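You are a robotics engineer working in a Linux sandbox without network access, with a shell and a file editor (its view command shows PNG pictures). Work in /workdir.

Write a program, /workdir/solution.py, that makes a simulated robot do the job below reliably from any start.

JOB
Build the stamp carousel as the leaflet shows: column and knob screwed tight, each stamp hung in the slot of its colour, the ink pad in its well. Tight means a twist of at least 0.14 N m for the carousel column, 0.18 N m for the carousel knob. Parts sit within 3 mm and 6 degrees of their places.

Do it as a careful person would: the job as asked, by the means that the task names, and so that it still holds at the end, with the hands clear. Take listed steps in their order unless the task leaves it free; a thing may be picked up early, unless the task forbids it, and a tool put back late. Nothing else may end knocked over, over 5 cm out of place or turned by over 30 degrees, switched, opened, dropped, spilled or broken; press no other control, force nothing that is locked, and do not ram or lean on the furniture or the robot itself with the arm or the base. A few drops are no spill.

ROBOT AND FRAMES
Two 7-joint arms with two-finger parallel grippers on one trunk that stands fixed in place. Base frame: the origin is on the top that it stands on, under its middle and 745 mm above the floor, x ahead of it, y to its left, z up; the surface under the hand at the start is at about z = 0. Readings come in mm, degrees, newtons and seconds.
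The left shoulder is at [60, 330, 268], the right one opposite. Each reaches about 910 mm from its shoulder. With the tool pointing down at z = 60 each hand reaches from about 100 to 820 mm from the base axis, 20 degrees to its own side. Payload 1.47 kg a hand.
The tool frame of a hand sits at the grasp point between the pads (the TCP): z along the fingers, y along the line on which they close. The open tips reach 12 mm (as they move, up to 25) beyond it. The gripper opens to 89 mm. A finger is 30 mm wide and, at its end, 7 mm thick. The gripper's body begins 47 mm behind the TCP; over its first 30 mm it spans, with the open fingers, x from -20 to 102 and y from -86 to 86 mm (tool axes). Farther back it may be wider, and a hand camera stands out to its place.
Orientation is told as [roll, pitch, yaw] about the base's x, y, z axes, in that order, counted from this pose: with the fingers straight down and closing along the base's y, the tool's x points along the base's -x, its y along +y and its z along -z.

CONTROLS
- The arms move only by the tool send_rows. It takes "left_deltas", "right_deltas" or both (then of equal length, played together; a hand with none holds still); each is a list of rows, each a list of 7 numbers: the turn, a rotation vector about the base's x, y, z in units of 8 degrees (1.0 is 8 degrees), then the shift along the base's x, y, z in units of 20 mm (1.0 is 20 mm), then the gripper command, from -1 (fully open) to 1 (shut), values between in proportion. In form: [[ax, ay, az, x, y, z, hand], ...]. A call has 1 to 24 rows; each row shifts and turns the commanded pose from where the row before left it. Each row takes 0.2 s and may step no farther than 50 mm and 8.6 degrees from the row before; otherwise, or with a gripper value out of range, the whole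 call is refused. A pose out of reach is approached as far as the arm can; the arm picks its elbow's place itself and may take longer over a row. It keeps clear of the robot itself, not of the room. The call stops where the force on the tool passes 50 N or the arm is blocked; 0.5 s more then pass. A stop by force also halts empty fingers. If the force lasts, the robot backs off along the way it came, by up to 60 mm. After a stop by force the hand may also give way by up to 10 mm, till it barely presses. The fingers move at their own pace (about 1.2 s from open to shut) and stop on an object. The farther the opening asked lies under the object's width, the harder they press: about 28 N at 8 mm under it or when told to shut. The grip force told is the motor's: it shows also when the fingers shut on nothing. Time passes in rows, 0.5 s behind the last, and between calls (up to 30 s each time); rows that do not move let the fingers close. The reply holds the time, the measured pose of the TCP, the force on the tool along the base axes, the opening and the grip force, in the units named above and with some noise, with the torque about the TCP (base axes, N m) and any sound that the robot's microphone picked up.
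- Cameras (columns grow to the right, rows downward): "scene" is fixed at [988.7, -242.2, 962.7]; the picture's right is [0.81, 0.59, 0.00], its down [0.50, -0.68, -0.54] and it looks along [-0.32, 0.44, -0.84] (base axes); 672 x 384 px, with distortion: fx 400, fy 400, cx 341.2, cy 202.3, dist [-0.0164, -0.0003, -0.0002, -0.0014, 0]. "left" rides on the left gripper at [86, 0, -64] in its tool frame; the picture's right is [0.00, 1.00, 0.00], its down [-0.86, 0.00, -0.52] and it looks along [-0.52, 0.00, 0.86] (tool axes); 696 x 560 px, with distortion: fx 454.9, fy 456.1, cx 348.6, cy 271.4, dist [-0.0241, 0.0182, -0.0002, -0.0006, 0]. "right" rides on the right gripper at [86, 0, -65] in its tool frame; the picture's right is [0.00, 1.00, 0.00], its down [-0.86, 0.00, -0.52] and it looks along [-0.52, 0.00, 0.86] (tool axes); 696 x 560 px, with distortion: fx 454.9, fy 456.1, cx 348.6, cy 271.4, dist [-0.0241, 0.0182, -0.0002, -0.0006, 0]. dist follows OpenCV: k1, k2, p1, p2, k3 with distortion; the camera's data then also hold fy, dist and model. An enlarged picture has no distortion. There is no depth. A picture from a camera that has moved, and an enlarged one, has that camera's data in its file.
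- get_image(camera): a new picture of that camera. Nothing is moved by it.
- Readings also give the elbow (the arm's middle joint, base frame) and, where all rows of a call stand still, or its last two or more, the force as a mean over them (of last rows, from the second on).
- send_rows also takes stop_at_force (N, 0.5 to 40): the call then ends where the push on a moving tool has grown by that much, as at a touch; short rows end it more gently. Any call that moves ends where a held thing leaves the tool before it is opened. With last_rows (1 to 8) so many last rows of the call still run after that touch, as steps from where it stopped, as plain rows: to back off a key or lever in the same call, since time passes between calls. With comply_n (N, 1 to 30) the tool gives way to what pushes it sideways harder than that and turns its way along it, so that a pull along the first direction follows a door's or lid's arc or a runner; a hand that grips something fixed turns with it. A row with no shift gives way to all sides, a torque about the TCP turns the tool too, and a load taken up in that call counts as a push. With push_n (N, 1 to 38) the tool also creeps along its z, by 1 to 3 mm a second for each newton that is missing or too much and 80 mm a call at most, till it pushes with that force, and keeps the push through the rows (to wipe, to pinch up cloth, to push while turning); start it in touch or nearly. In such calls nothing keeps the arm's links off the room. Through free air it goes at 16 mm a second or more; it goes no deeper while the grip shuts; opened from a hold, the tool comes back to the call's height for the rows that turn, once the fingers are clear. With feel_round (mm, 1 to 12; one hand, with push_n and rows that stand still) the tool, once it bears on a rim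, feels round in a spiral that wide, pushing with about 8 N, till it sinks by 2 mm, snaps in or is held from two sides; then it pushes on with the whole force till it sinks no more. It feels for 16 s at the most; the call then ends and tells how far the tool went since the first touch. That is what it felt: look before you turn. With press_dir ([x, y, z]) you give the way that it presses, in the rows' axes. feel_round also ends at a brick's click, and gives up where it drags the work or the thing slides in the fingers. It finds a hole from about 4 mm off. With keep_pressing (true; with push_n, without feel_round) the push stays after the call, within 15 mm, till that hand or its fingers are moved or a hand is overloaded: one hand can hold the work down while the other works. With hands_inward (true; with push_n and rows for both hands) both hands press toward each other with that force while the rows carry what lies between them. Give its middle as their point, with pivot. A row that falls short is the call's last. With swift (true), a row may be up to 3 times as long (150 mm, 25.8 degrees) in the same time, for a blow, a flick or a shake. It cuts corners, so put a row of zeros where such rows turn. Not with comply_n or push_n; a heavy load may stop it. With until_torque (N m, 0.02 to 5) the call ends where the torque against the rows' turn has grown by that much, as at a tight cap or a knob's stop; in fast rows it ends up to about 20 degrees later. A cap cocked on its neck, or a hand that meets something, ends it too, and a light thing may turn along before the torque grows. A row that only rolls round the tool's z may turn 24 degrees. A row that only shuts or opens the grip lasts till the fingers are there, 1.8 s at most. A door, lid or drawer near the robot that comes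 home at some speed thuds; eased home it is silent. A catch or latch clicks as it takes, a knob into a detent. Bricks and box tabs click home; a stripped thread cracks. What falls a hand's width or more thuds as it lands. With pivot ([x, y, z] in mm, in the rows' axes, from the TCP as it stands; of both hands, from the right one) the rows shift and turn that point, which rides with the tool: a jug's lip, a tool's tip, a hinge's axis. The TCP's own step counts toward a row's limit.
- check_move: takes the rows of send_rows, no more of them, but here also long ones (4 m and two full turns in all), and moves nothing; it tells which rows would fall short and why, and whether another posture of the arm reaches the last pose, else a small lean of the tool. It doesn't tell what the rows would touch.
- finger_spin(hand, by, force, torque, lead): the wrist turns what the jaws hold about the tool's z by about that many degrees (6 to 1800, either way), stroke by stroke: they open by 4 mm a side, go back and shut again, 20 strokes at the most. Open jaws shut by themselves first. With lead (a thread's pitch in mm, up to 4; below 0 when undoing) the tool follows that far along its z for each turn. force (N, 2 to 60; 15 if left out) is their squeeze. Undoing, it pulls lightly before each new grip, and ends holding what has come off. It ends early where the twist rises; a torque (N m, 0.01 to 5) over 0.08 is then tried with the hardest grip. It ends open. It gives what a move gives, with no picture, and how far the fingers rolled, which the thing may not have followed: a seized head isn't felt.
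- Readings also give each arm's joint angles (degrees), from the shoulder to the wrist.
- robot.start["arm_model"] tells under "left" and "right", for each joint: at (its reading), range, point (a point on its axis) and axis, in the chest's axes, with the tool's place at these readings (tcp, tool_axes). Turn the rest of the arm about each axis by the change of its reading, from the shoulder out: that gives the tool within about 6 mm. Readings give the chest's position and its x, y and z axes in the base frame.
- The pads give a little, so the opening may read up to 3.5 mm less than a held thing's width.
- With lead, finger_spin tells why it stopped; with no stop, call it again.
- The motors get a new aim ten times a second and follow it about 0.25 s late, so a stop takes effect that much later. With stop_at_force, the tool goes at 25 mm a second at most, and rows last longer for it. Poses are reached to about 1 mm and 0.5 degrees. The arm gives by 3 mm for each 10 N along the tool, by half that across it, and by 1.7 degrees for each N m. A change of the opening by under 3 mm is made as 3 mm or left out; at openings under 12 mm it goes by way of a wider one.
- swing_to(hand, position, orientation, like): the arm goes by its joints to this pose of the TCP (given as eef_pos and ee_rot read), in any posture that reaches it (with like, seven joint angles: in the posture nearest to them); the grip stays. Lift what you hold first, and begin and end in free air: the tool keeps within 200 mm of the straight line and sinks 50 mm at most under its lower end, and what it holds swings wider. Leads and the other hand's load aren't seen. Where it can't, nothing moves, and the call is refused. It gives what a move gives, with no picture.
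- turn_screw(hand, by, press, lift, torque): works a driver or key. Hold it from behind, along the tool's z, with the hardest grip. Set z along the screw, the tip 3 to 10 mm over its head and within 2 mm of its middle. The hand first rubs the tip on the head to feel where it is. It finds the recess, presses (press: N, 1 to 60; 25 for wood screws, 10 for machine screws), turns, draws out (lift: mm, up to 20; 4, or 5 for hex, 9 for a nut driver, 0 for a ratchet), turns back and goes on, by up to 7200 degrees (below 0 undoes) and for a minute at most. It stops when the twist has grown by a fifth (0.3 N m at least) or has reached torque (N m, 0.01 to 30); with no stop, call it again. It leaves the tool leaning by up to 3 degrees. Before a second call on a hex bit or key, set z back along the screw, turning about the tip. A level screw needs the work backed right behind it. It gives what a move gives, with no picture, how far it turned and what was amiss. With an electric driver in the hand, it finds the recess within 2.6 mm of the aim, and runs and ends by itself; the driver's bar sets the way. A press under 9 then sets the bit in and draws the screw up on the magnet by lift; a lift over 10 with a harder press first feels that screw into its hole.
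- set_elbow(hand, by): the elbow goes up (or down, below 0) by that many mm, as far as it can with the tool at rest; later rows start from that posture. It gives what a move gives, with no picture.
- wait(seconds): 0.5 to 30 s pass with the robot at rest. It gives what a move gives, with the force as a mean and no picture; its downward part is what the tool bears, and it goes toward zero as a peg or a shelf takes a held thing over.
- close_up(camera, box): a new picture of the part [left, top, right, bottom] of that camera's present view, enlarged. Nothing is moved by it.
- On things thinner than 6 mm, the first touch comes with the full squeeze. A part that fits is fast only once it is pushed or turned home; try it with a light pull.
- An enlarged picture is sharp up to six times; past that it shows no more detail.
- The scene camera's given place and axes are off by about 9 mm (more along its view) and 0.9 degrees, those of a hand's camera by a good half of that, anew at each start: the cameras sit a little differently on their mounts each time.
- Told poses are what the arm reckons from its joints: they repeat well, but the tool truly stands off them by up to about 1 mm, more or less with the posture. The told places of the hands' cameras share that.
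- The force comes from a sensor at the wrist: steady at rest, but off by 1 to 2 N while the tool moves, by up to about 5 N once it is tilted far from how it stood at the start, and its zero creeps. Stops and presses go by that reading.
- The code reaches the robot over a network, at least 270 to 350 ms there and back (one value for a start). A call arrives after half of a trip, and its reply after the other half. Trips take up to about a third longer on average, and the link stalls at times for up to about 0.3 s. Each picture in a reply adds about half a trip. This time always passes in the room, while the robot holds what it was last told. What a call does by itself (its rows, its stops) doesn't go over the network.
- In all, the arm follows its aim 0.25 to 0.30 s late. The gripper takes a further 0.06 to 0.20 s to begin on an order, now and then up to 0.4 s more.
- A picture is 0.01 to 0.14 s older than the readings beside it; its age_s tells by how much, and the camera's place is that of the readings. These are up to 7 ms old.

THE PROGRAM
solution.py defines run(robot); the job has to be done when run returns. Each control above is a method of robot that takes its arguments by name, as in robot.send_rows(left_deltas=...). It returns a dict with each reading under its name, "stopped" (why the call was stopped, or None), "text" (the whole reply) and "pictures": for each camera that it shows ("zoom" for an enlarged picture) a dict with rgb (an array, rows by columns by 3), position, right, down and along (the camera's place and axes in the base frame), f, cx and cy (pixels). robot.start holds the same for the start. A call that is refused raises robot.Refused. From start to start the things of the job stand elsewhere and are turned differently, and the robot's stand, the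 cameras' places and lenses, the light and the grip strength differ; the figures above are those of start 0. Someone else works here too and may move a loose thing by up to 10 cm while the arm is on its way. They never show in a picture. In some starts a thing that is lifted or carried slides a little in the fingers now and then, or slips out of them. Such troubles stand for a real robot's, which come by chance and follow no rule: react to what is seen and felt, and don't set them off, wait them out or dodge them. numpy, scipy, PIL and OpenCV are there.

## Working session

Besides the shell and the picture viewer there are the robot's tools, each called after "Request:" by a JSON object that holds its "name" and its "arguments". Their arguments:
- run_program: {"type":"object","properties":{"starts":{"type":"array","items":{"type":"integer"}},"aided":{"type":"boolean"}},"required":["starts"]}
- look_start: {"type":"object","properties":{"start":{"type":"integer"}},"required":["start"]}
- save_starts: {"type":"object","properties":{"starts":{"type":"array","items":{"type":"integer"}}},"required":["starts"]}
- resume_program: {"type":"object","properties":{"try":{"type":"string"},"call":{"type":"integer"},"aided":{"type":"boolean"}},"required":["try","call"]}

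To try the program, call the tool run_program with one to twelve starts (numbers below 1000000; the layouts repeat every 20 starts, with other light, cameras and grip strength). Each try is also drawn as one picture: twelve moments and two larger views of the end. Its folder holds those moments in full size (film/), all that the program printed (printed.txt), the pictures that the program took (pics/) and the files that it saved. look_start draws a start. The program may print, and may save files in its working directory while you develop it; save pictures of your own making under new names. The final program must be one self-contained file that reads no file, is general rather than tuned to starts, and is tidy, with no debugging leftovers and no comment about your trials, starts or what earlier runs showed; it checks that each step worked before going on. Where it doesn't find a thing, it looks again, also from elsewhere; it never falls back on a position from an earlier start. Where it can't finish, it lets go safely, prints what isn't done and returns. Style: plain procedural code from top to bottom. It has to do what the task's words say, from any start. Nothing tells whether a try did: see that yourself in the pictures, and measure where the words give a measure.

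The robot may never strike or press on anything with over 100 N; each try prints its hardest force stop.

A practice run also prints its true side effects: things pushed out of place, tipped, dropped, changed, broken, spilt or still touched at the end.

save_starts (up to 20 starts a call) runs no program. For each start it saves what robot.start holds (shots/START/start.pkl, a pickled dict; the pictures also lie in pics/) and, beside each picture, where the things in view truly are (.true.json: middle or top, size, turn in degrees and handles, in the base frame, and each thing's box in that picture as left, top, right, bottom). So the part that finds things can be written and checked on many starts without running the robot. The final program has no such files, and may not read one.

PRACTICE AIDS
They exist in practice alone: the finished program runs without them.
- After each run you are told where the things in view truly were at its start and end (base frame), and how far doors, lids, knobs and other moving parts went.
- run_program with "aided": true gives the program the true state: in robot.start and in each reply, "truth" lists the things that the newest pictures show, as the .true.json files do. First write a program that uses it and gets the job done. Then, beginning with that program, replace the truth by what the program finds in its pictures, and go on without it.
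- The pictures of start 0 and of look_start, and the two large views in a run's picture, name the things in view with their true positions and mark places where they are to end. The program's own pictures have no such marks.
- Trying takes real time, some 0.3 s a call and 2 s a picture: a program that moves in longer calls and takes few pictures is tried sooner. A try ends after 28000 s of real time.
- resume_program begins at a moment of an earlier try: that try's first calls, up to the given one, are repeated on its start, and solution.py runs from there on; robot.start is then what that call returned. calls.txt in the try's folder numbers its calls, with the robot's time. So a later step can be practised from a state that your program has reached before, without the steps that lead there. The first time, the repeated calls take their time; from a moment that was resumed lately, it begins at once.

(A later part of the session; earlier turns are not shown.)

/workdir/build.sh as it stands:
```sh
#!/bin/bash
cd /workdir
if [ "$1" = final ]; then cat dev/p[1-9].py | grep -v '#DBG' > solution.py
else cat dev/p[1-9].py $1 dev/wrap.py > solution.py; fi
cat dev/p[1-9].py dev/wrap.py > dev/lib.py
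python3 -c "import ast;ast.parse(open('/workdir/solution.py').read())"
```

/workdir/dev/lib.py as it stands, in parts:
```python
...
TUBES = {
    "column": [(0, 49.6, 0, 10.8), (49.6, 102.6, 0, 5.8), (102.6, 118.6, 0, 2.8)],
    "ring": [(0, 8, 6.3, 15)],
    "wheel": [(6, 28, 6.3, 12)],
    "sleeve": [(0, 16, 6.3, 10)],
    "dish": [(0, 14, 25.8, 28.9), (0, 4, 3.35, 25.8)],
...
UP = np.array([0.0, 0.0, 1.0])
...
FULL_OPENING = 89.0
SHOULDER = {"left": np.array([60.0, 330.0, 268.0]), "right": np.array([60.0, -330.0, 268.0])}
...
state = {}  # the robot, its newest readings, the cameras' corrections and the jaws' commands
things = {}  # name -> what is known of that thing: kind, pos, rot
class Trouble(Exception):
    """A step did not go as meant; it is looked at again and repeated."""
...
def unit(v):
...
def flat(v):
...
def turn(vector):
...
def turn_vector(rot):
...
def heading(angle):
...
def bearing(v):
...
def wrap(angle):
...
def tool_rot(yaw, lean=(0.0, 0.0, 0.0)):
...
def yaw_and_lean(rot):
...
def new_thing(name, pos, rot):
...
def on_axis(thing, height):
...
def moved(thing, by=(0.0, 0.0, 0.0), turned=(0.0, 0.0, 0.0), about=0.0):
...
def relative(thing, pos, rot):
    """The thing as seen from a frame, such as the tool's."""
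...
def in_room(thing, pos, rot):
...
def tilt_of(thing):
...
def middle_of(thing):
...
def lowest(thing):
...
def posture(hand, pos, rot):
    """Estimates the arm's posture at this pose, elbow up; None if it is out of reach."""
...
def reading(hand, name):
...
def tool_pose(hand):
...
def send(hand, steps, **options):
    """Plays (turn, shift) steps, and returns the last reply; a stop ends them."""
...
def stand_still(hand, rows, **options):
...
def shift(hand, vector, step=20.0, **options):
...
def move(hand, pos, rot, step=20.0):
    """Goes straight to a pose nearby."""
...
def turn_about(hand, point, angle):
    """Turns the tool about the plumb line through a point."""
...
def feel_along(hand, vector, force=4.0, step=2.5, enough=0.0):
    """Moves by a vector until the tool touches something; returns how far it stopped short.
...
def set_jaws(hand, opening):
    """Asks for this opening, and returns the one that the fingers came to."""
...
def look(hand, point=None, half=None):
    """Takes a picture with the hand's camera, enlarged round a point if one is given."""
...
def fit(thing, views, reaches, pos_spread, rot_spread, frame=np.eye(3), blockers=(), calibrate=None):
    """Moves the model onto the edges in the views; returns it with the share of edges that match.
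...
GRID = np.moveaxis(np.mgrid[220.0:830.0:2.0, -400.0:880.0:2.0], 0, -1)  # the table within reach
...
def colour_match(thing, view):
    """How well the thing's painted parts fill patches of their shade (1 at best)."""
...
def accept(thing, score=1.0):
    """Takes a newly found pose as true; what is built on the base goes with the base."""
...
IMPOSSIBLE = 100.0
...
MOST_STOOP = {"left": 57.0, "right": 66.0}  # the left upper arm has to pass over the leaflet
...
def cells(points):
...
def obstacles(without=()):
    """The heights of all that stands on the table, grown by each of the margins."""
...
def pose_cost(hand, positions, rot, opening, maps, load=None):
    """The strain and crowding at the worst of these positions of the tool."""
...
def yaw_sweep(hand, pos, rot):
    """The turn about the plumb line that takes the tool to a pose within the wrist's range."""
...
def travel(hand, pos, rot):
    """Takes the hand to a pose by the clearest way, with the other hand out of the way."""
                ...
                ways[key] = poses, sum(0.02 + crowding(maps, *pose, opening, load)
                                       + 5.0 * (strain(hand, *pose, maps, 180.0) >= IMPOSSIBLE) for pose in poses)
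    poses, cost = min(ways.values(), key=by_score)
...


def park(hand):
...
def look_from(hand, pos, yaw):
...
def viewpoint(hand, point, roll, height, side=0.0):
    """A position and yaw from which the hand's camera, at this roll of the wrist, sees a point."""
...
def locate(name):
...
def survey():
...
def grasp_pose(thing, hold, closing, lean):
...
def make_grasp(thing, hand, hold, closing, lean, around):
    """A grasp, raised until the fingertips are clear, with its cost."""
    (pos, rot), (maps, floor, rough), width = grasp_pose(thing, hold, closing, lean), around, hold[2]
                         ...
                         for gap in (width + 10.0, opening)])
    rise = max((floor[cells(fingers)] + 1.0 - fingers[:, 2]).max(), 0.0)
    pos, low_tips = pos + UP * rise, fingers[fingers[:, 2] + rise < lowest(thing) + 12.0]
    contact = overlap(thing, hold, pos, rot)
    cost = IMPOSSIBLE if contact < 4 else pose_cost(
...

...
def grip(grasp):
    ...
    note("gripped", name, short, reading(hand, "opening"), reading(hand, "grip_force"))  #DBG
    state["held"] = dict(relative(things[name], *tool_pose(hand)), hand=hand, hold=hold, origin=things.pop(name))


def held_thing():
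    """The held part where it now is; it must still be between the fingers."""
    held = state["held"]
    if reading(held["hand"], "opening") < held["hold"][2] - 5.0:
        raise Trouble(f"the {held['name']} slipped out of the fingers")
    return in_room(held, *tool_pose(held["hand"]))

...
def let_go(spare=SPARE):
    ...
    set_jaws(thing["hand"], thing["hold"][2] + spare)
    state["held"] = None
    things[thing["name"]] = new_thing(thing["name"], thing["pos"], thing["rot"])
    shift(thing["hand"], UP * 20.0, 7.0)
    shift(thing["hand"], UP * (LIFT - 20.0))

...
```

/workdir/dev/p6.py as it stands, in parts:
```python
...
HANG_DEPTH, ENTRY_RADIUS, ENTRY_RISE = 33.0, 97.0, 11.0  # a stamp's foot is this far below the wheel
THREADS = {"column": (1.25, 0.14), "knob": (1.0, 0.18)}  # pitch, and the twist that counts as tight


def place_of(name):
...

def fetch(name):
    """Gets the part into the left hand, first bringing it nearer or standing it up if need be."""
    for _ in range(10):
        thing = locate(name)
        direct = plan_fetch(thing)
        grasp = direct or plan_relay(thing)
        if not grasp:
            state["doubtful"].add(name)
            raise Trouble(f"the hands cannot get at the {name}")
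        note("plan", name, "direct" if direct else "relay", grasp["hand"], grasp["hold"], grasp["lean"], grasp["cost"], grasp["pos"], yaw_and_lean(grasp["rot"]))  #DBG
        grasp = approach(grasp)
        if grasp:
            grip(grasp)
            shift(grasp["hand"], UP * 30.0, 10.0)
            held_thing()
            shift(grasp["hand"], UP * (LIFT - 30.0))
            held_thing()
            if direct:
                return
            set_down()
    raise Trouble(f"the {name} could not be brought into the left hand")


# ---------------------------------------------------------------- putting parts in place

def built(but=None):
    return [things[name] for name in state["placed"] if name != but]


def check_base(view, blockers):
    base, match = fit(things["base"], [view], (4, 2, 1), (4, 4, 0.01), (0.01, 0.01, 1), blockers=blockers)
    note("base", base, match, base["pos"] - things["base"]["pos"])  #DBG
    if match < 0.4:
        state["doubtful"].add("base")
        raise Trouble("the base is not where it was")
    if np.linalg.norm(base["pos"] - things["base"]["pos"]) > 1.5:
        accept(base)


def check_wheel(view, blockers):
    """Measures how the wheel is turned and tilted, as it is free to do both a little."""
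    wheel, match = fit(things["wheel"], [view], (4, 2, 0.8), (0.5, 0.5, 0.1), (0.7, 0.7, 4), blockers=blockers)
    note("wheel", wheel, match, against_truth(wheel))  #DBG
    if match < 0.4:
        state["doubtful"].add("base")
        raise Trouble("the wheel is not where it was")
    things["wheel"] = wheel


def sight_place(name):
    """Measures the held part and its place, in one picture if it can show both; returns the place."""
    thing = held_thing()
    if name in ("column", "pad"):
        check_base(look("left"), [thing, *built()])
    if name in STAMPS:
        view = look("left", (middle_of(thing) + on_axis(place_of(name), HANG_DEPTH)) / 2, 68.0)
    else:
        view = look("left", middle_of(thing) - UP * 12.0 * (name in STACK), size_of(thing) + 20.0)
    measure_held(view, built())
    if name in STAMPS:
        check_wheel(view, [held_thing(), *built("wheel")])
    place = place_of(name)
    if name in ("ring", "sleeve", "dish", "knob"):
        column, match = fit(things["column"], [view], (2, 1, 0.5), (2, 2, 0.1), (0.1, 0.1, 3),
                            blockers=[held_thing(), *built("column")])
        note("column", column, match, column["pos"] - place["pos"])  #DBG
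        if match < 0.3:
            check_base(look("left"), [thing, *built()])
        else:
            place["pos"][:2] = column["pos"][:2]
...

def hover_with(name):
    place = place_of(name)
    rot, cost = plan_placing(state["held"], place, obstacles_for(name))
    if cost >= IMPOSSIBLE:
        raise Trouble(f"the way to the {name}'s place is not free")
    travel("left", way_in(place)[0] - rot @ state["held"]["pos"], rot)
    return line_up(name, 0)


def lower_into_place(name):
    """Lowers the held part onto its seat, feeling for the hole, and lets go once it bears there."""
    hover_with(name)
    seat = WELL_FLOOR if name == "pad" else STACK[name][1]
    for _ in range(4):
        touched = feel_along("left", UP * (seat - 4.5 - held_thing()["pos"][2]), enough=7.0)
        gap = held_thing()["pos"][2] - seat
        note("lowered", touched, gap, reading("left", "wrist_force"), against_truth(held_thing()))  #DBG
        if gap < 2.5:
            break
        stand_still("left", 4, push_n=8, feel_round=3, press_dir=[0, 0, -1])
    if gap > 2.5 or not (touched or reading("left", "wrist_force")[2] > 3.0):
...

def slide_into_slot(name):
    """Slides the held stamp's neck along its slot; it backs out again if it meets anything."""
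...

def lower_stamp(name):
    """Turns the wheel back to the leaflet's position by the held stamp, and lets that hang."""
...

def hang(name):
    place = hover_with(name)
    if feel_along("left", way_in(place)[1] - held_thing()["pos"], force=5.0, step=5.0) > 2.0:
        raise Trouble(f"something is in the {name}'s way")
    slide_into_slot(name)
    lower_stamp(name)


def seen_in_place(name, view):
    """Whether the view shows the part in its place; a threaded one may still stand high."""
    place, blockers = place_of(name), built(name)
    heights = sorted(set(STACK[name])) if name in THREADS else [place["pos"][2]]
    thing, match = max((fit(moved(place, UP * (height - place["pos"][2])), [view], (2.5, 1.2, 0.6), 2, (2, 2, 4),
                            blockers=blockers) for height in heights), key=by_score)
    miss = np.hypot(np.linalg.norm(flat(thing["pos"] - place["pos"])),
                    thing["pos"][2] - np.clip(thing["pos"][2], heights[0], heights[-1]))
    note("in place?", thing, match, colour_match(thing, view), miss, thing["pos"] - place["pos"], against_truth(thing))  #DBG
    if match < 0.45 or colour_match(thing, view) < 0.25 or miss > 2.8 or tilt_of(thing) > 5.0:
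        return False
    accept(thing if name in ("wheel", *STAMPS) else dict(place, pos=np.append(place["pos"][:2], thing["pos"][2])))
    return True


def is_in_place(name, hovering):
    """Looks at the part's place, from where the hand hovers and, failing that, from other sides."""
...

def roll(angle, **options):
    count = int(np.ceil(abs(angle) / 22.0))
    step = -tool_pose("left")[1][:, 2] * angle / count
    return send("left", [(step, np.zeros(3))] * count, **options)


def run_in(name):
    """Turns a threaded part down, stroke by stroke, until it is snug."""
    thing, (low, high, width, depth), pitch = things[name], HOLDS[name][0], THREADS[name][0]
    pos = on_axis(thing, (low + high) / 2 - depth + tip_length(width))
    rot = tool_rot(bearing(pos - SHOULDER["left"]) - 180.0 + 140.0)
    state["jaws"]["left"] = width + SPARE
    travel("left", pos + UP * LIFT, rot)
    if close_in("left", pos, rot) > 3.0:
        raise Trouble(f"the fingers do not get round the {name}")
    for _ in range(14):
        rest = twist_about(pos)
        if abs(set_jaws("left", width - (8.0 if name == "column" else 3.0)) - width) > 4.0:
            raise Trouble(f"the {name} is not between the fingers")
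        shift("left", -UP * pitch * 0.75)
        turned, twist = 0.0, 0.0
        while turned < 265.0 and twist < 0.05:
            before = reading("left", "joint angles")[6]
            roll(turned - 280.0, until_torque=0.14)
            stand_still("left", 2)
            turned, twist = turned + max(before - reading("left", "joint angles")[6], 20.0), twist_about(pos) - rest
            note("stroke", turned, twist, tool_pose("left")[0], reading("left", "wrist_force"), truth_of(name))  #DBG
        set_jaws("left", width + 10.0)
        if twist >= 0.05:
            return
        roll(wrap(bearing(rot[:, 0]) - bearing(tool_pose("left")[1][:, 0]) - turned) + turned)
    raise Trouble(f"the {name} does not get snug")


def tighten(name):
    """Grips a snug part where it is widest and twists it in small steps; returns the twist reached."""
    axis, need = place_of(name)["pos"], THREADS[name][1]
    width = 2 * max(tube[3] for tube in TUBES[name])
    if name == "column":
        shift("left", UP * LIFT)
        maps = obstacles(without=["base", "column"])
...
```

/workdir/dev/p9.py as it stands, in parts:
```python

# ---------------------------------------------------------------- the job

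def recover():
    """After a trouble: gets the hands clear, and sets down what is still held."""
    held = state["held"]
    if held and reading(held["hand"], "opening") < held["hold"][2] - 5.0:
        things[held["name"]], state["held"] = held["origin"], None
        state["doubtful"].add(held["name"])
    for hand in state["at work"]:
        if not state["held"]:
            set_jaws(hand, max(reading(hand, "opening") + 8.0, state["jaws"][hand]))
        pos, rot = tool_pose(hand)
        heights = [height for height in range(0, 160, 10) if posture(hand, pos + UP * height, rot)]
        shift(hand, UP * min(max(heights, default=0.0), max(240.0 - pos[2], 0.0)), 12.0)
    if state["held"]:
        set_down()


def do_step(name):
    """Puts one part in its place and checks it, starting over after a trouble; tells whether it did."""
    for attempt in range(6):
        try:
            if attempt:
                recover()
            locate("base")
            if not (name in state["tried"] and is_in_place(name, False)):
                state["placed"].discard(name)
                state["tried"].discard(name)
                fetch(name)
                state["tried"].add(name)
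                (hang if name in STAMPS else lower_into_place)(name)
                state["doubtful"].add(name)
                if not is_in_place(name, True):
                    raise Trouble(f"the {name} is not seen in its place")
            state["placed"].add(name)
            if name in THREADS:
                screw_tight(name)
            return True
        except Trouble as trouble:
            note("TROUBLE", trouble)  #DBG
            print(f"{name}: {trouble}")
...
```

View /workdir/v/a.png

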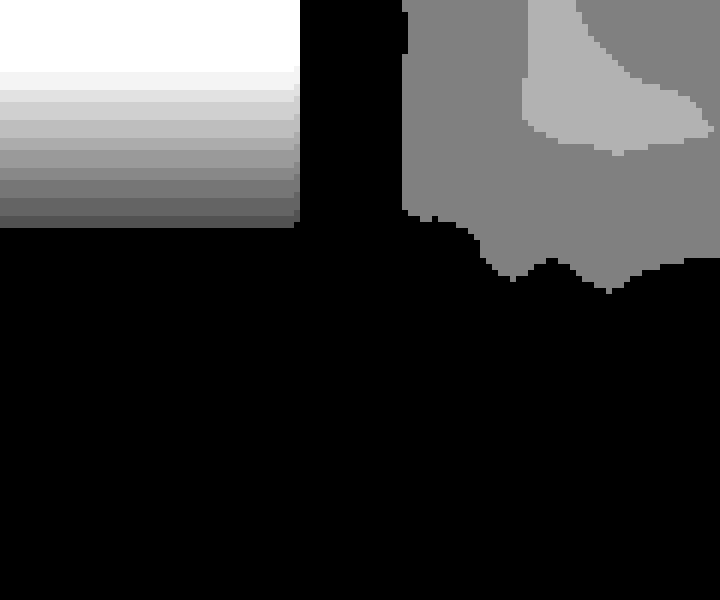

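```bash
cd /workdir && python3 - <<'E'
from ed import *
rep('''    """A grasp, raised until the fingertips are clear, with its cost."""''','''    """A grasp, shifted and raised until the fingertips are clear, with its cost."""''')
rep('''    rise = max((floor[cells(fingers)] + 1.0 - fingers[:, 2]).max(), 0.0)
    pos, low_tips = pos + UP * rise, fingers[fingers[:, 2] + rise < lowest(thing) + 12.0]
''','''    offsets = [slide * unit(flat(rot[:, 0])) for slide in (0.0, 7.0, -7.0)]
    offset = min((aside + UP * max((floor[cells(fingers + aside)] + 1.0 - fingers[:, 2]).max(), 0.0)
                  for aside in offsets), key=np.linalg.norm)
    pos, fingers = pos + offset, fingers + offset
    low_tips = fingers[fingers[:, 2] < lowest(thing) + 12.0]
''')
fun('strain','''
def strain(hand, pos, rot, maps):
    """How awkward a pose is for the arm."""
    arm = posture(hand, pos, rot)
    if not arm or not 18.0 < arm["bend"] < 135.0 or arm["stoop"] > MOST_STOOP[hand]:
        return IMPOSSIBLE
    forearm = np.linspace(arm["wrist"], arm["elbow"], 8)[:5]
    return (IMPOSSIBLE * (maps[cells(forearm)][:, -1] > forearm[:, 2] - 55.0).any()
            + (arm["roll"] / 140.0) ** 4 + 0.5 * max(abs(arm["roll"]) - 160.0, 0.0)
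            + 0.25 * max(arm["stoop"] - 47.0, 0.0) + 0.1 * max(35.0 - arm["bend"], 0.0))
''')
rep('strain(hand, *pose, maps, 180.0)','strain(hand, *pose, maps)')
rep('''    state["held"] = None
    things[thing["name"]] = new_thing(thing["name"], thing["pos"], thing["rot"])
''','''    state["held"] = None
    state["failed"].pop(thing["name"], None)
    things[thing["name"]] = new_thing(thing["name"], thing["pos"], thing["rot"])
''')
rep('''hand=hand, hold=hold, origin=things.pop(name))''','''hand=hand, hold=hold, tries=0)
    del things[name]''')
rep('''def held_thing():
    """The held part where it now is; it must still be between the fingers."""
    held = state["held"]
    if reading(held["hand"], "opening") < held["hold"][2] - 5.0:
        raise Trouble(f"the {held['name']} slipped out of the fingers")
''','''def held_thing():
    """The held part where it now is; it must still be between the fingers."""
    held = state["held"]
    if reading(held["hand"], "opening") < held["hold"][2] - 5.0:
        raise Trouble(f"the {held['name']} slipped out of the fingers")
''')
fun('fetch','''
def fetch(name):
    """Gets the part into the left hand, first bringing it nearer or standing it up if need be."""
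    most_cost = 8.0
    for _ in range(10):
        thing = locate(name)
        direct = plan_fetch(thing, most_cost)
        grasp = direct or plan_relay(thing)
        if not grasp:
            grasp = direct = plan_fetch(thing, IMPOSSIBLE)
        if not grasp:
            state["doubtful"].add(name)
            raise Trouble(f"the hands cannot get at the {name}")
        note("plan", name, "direct" if direct else "relay", grasp["hand"], grasp["hold"], grasp["lean"], grasp["cost"], grasp["pos"], yaw_and_lean(grasp["rot"]))  #DBG
        grasp = approach(grasp)
        if grasp:
            grip(grasp)
            shift(grasp["hand"], UP * 30.0, 10.0)
            held_thing()
            shift(grasp["hand"], UP * (LIFT - 30.0))
            held_thing()
            if direct:
                return
            set_down()
            most_cost = IMPOSSIBLE
    raise Trouble(f"the {name} could not be brought into the left hand")
''')
fun('check_base','''
def check_base(view, blockers):
    base, match = fit(things["base"], [view], (4, 2, 1), (4, 4, 0.01), (0.01, 0.01, 1), blockers=blockers)
    note("base", base, match, base["pos"] - things["base"]["pos"])  #DBG
    if match < 0.4:
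        state["doubtful"].add("base")
        raise Trouble("the base is not where it was")
    accept(base)


def check_column(view, blockers):
    """Measures where the column stands; where it is hidden, the base tells that."""
    column, match = fit(things["column"], [view], (2, 1, 0.5), (2, 2, 0.1), (0.1, 0.1, 3), blockers=blockers)
    note("column", column, match, column["pos"] - place_of("column")["pos"])  #DBG
    if match > 0.55:
        accept(moved(things["base"], flat(column["pos"] - place_of("column")["pos"])))
    else:
        check_base(look("left"), [things["column"], *blockers])
''')
fun('check_wheel','''
def refit_wheel(wheel, view, blockers):
    """Measures how the wheel is turned and tilted, as it is free to do both."""
    return fit(wheel, [view], (4, 2, 0.8), (0.5, 0.5, 0.1), (0.7, 0.7, 4), blockers=blockers)


def find_slots():
    """Looks at the wheel on its column, and tells by the colours how it is turned."""
    seat = place_of("wheel")
    for roll in (0.0, 110.0, -110.0):
        view = look_from("left", *viewpoint("left", seat["pos"], roll, 190.0))
        turned = [moved(seat, turned=UP * yaw, about=seat["pos"]) for yaw in range(0, 360, 5)]
        wheel, match = refit_wheel(max(turned, key=lambda wheel: colour_match(wheel, view)), view, built("wheel"))
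        note("slots", wheel, match, colour_match(wheel, view), against_truth(wheel))  #DBG
        if match > 0.55 and colour_match(wheel, view) > 0.2:
            for name in state["placed"].intersection(STAMPS):
                things[name] = in_room(relative(things[name], seat["pos"], things["wheel"]["rot"]), seat["pos"], wheel["rot"])
            accept(wheel)
            return
    state["doubtful"].add("base")
    raise Trouble("the wheel is not where it was")
''')
fun('sight_place','''
def sight_place(name):
    """Measures the held part and its place, in one picture if it can show both; returns the place."""
    thing = held_thing()
    if name in STAMPS:
        view = look("left", (middle_of(thing) + on_axis(place_of(name), HANG_DEPTH)) / 2, 68.0)
    else:
        view = look("left", middle_of(thing) - UP * 12.0 * (name in STACK), size_of(thing) + 20.0)
    measure_held(view, built())
    if name in STAMPS:
        wheel, match = refit_wheel(things["wheel"], view, [held_thing(), *built("wheel")])
        note("wheel", wheel, match, against_truth(wheel))  #DBG
        if match > 0.6:
            accept(wheel)
    elif name in ("column", "wheel", "pad"):
        check_base(look("left"), [held_thing(), *built()])
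    else:
        check_column(view, [held_thing(), *built("column")])
    return place_of(name)
''')
fun('line_up','''
def hover_with(name):
    """Brings the held part over the start of its way in, measuring again until it is true to it."""
    place = place_of(name)
    rot, cost = plan_placing(state["held"], place, obstacles_for(name))
    if cost >= IMPOSSIBLE:
        raise Trouble(f"the way to the {name}'s place is not free")
    travel("left", way_in(place)[0] - rot @ state["held"]["pos"], rot)
    for _ in range(3):
        place = sight_place(name)
        here, here_rot = tool_pose("left")
        rot = levelled(state["held"]["rot"][:, 2], yaw_and_lean(here_rot)[0])
        if state["held"]["kind"] in ("wheel", "pad", "stamp"):
            rot = min(placing_rots(state["held"], place), key=lambda option: np.linalg.norm(option - here_rot))
        pos = way_in(place)[0] - rot @ state["held"]["pos"]
        move("left", pos, rot, 6.0)
        if np.linalg.norm(flat(pos - here)) < 3.0 and np.linalg.norm(turn_vector(rot @ here_rot.T)) < 3.5:
            return place
    raise Trouble(f"the {name} does not line up with its place")
''')
s=open('dev/p6.py').read(); i=s.index('def hover_with(name):\n    place'); j=s.index('def lower_into_place'); open('dev/p6.py','w').write(s[:i]+s[j:])
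fun('slide_into_slot','')
fun('lower_stamp','''
def straighten_wheel():
    """Turns the wheel back to the leaflet's position, by the held stamp in its slot."""
    hub = things["wheel"]["pos"]
    astray = wrap(bearing(things["base"]["rot"][:, 0]) - bearing(things["wheel"]["rot"][:, 0]))
    if 3.5 < abs(astray) < 25.0:
        turn_about("left", hub, astray)
        for name in ("wheel", *state["placed"].intersection(STAMPS)):
            things[name] = moved(things[name], turned=UP * astray, about=hub)
''')
fun('hang','''
def hang(name):
    """Slides the held stamp's neck along its slot, and lowers it until it hangs by its head."""
    place = hover_with(name)
    if feel_along("left", way_in(place)[1] - held_thing()["pos"], force=5.0, step=5.0) > 2.0:
        raise Trouble(f"something is in the {name}'s way")
    short = feel_along("left", flat(place["pos"] - held_thing()["pos"]), force=5.0, step=3.0, enough=1.5)
    note("slid", short, held_thing(), place)  #DBG
    if short > 1.5:
        raise Trouble(f"the {name} does not go into its slot")
    straighten_wheel()
    touched = feel_along("left", UP * (place_of(name)["pos"][2] - 1.0 - held_thing()["pos"][2]), force=3.0, enough=4.0)
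    note("hung", touched, held_thing(), place_of(name), reading("left", "wrist_force"))  #DBG
    let_go(7.0)


def leave_slot():
    """Takes a held stamp whose foot is under the wheel back out along its slot."""
    stamp, hub = held_thing(), things["wheel"]["pos"]
    out = flat(stamp["pos"] - hub)
    if stamp["pos"][2] < hub[2] and np.linalg.norm(out) < ENTRY_RADIUS:
        shift("left", UP * (hub[2] - HANG_DEPTH + ENTRY_RISE - stamp["pos"][2]), 4.0)
        shift("left", unit(out) * ENTRY_RADIUS - out, 5.0)
''')
s=open('dev/p6.py').read(); i=s.index('def roll(')
s=s[:i]+'''def roll(angle, **options):
    count = 1 + int(abs(angle) / 22.0)
    step = -tool_pose("left")[1][:, 2] * angle / count
    return send("left", [(step, np.zeros(3))] * count, **options)


def reach_round(name, pos, rot, width):
    state["jaws"]["left"] = width + SPARE
    travel("left", pos - rot[:, 2] * HOVER, rot)
    if close_in("left", pos, rot, 60.0) > 3.0:
        raise Trouble(f"the fingers do not get round the {name}")


def pinch(name, width):
    if abs(set_jaws("left", max(width - 10.0, 0.0)) - width) > 4.0:
        raise Trouble(f"the {name} is not between the fingers")


def run_in(name, angle):
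    """Turns a threaded part down, stroke by stroke, by this angle or until it is snug; returns how far."""
    width, turned = HOLDS[name][0][2], 0.0
    pos = grasp_pose(place_of(name), HOLDS[name][0], heading(0.0), 0.0)[0]
    rot = tool_rot(bearing(pos - SHOULDER["left"]) - 180.0 + STROKE / 2)
    if np.linalg.norm(tool_pose("left")[0] - pos) > 5.0:
        reach_round(name, pos, rot, width)
    while turned < angle - 10.0:
        pinch(name, width)
        snug = roll(-min(angle - turned, STROKE), until_torque=0.15)["stopped"]
        set_jaws("left", width + 10.0)
        turned += yaw_sweep("left", pos, rot)
        note("stroke", turned, snug, tool_pose("left")[0] - pos, reading("left", "joint angles"), truth_of(name))  #DBG
        roll(yaw_sweep("left", pos, rot))
        if snug:
            move("left", pos, rot)
            break
    return turned


def reach_for_foot(width):
    """Brings the fingers round the column's foot, leaning so that the hand passes the shaft."""
    shift("left", UP * LIFT)
    point, maps = on_axis(place_of("column"), 18.0), obstacles(without=["base", "column"])
    rots = [turn(UP * yaw) @ tool_rot(0.0, (0.0, 30.0, 0.0)) for yaw in range(0, 360, 15)]
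    rot = min(rots, key=lambda rot: max(
        pose_cost("left", [point - option[:, 2] * back for back in (14.0, 14.0 + HOVER)], option, width + SPARE, maps)
        for option in (rot, turn(-UP * LAST_TURN["column"]) @ rot)))
    reach_round("column", point - rot[:, 2] * 14.0, rot, width)


def tighten(name):
    """Grips a part where it is widest and twists it in small steps; returns the twist reached."""
    axis, width = place_of(name)["pos"], 2 * max(tube[3] for tube in TUBES[name])
    if name == "column":
        reach_for_foot(width)
    stand_still("left", 3)
    rest, twists, reached = twist_about(axis), [0.0], 0.0
    pinch(name, width)
    while reached < THREADS[name][1] + 0.06 and len(twists) <= LAST_TURN[name] / 4.0:
        turn_about("left", axis, -4.0)
        twists.append(twist_about(axis) - rest)
        reached = max(reached, np.mean(twists[-2:]))
    set_jaws("left", width + SPARE)
    note("twists", np.array(twists) * 100, "rest", rest, twist_about(axis), truth_of(name))  #DBG
    shift("left", -tool_pose("left")[1][:, 2] * HOVER)
    return reached


def screw_tight(name):
    """Runs a threaded part in, to just short of its thread's end, and tightens it."""
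    (seat, start), (pitch, need) = STACK[name], THREADS[name]
    to_go, twist = 360.0 * (start - seat) / pitch - 25.0, 0.0
    for _ in range(8):
        to_go -= run_in(name, max(to_go, STROKE) if twist < need / 2 else 0.0)
        twist = tighten(name)
        if twist > need + 0.01:
            break
    if twist < need:
        raise Trouble(f"the {name} does not get tight")
    if not is_in_place(name, True) or things[name]["pos"][2] > (seat + start) / 2 + 1.0:
        raise Trouble(f"the {name} is not screwed down")
    things[name] = place_of(name)
'''
open('dev/p6.py','w').write(s)
rep('''# pitch, and the twist that counts as tight
''','''# pitch, and the twist that counts as tight
STROKE, LAST_TURN = 280.0, {"column": 48.0, "knob": 100.0}  # how far the wrist turns in one grip
''')
open('dev/p9.py','w').write('''

# ---------------------------------------------------------------- the job

def recover(keep=None):
    """After a trouble: gets the hand clear, and sets down what it holds, unless that is to be kept."""
    held = state["held"]
    if held:
        set_jaws(held["hand"], 0.0)
        if reading(held["hand"], "opening") < held["hold"][2] - 5.0:
            fallen = in_room(held, *tool_pose(held["hand"]))
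            things[held["name"]] = new_thing(held["name"], fallen["pos"] - UP * lowest(fallen), fallen["rot"])
            state["doubtful"].add(held["name"])
            state["held"] = held = None
        elif held["kind"] == "stamp":
            leave_slot()
    for hand in state["at work"]:
        if not held and reading(hand, "opening") > 5.0:
            set_jaws(hand, max(reading(hand, "opening") + 8.0, state["jaws"][hand]))
        pos, rot = tool_pose(hand)
        heights = [height for height in range(0, 160, 10) if posture(hand, pos + UP * height, rot)]
        shift(hand, UP * min(max(heights, default=0.0), max(240.0 - pos[2], 0.0)), 12.0)
    if held and not (held["name"] == keep and held["tries"] == 1):
        set_down()


def put_in_place(name):
    """Fetches a part, puts it in its place and checks that it is there."""
    if not state["held"]:
        if name in state["tried"] and is_in_place(name, False):
            return
        state["tried"].discard(name)
        state["placed"].discard(name)
        fetch(name)
    state["held"]["tries"] += 1
    (hang if name in STAMPS else lower_into_place)(name)
    state["tried"].add(name)
    if not is_in_place(name, True):
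        state["doubtful"].add(name)
        raise Trouble(f"the {name} is not seen in its place")


def do_step(name):
    """Does one step of the leaflet, starting it over after a trouble; tells whether it is done."""
    for attempt in range(6):
        try:
            if attempt or state["held"]:
                recover(keep=name)
            locate("base")
            if name in STAMPS and (attempt or "wheel" in state["doubtful"]):
                find_slots()
            put_in_place(name)
            state["placed"].add(name)
            if name in THREADS:
                screw_tight(name)
            return True
        except Trouble as trouble:
            note("TROUBLE", trouble)  #DBG
            print(f"{name}: {trouble}")
    state["placed"].discard(name)
    return False


def ease_of(name):
    """Stamps that stand upright and near come first: that clears room for the others."""
    thing = things.get(name)
    return np.linalg.norm(thing["pos"] - SHOULDER["left"]) + 10.0 * tilt_of(thing) if thing else np.inf


def inspect():
    """Looks at the carousel from three sides; a stamp or pad that is not seen in place is not done."""
    find_slots()
    unseen = state["placed"] - set(STACK)
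    for roll in (0.0, 120.0, -120.0):
        if unseen:
            view = look_from("left", *viewpoint("left", place_of("wheel")["pos"], roll, 190.0))
            unseen = {name for name in unseen if not seen_in_place(name, view)}
    state["placed"] -= unseen


def build():
    survey()
    if not all(do_step(name) for name in STACK):
        return
    state["doubtful"].add("wheel")  # tightening the knob may have turned it
    for last_round in (False, True):
        for name in (*sorted(STAMPS, key=ease_of), "pad"):
            if name not in state["placed"]:
                do_step(name)
        if state["held"]:
            recover()
        if not last_round:
            inspect()


def withdraw():
    """Sets down whatever is still held, and takes the hands clear."""
    try:
        if state["held"]:
            recover()
    except Trouble:
        if state["held"]:
            feel_along(state["held"]["hand"], -UP * lowest(held_thing()))
            let_go()
    for hand in list(state["at work"]):
        park(hand)


def begin(robot):
    things.clear()
    state.update({
        "robot": robot, "readings": robot.start, "gain": {}, "held": None,
        "jaws": dict.fromkeys(SHOULDER, FULL_OPENING), "mount": {hand: np.zeros(6) for hand in SHOULDER},
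        "ground": np.zeros((*GRID.shape[:2], 4), np.float32), "at work": set(SHOULDER),
        "placed": set(), "tried": set(), "doubtful": set(), "refuted": {}, "failed": {}, "bad spots": []})


def run(robot):
    begin(robot)
    for stage in (build, withdraw):
        try:
            stage()
        except Trouble as trouble:
            print(f"Stopped: {trouble}")
    missing = [name for name in (*STACK, *STAMPS, "pad") if name not in state["placed"]]
    print(f"Not done: {', '.join(missing)}." if missing else "The carousel is built.")
''')
E
./build.sh; cd dev; (python3 t15.py 10 & python3 t15.py 8; wait)
```

```text
8 slee: D0(4.6+0.0) | dish: D12(3.9+0.0) | knob: D20(2.4+0.0) | pink: l h0 l0(1.9)->[436 644] t90(18.0) l h0 l-35(2.0)->[456 662] t0(6.5) D0(0.0+0.8) | purp: l h0 l15(3.9)->[436 634] t90(19.4) l h0 l-35(2.0)->[460 650] t0(6.5) D0(0.0+0.8) [5s] | pad: l h0 l25(5.0)->[704 376] t0(7.6) D0(0.3+0.4)
10 dish: r h0 l15(3.6)->[600 -50] t0(7.9) D0(1.5+0.0) | knob: D12(1.6+0.0) | blue: l h0 l25(2.2)->[630 496] t0(4.5) D0(0.0+0.8) | yell: l h0 l0(5.7)->[628 492] t0(5.5) D0(0.0+0.8) | gree: l h1 l35(19.1)->[614 524] t90(22.1) l h0 l45(3.3)->[628 492] t0(4.5) D0(0.0+0.8) | teal: l h1 l15(5.1)->[612 488] t90(18.4) l h0 l45(3.1)->[628 492] t0(4.6) D0(0.0+0.9) | pad: l h1 l0(2.4)->[602 498] t0(4.7) D0(0.9+9.8)
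```

```bash
cd /workdir && ls && wc -l dev/p*.py && ./build.sh && wc -l solution.py
```

```text
build.sh
dev
ed.py
lg.sh
mont.py
pic.py
pics
runs
shots
snap.py
solution.py
start0
tr.py
v
  302 dev/p1.py
  244 dev/p2.py
  285 dev/p3.py
  145 dev/p4.py
  352 dev/p5.py
  353 dev/p6.py
  126 dev/p9.py
 1807 total
1859 solution.py
```

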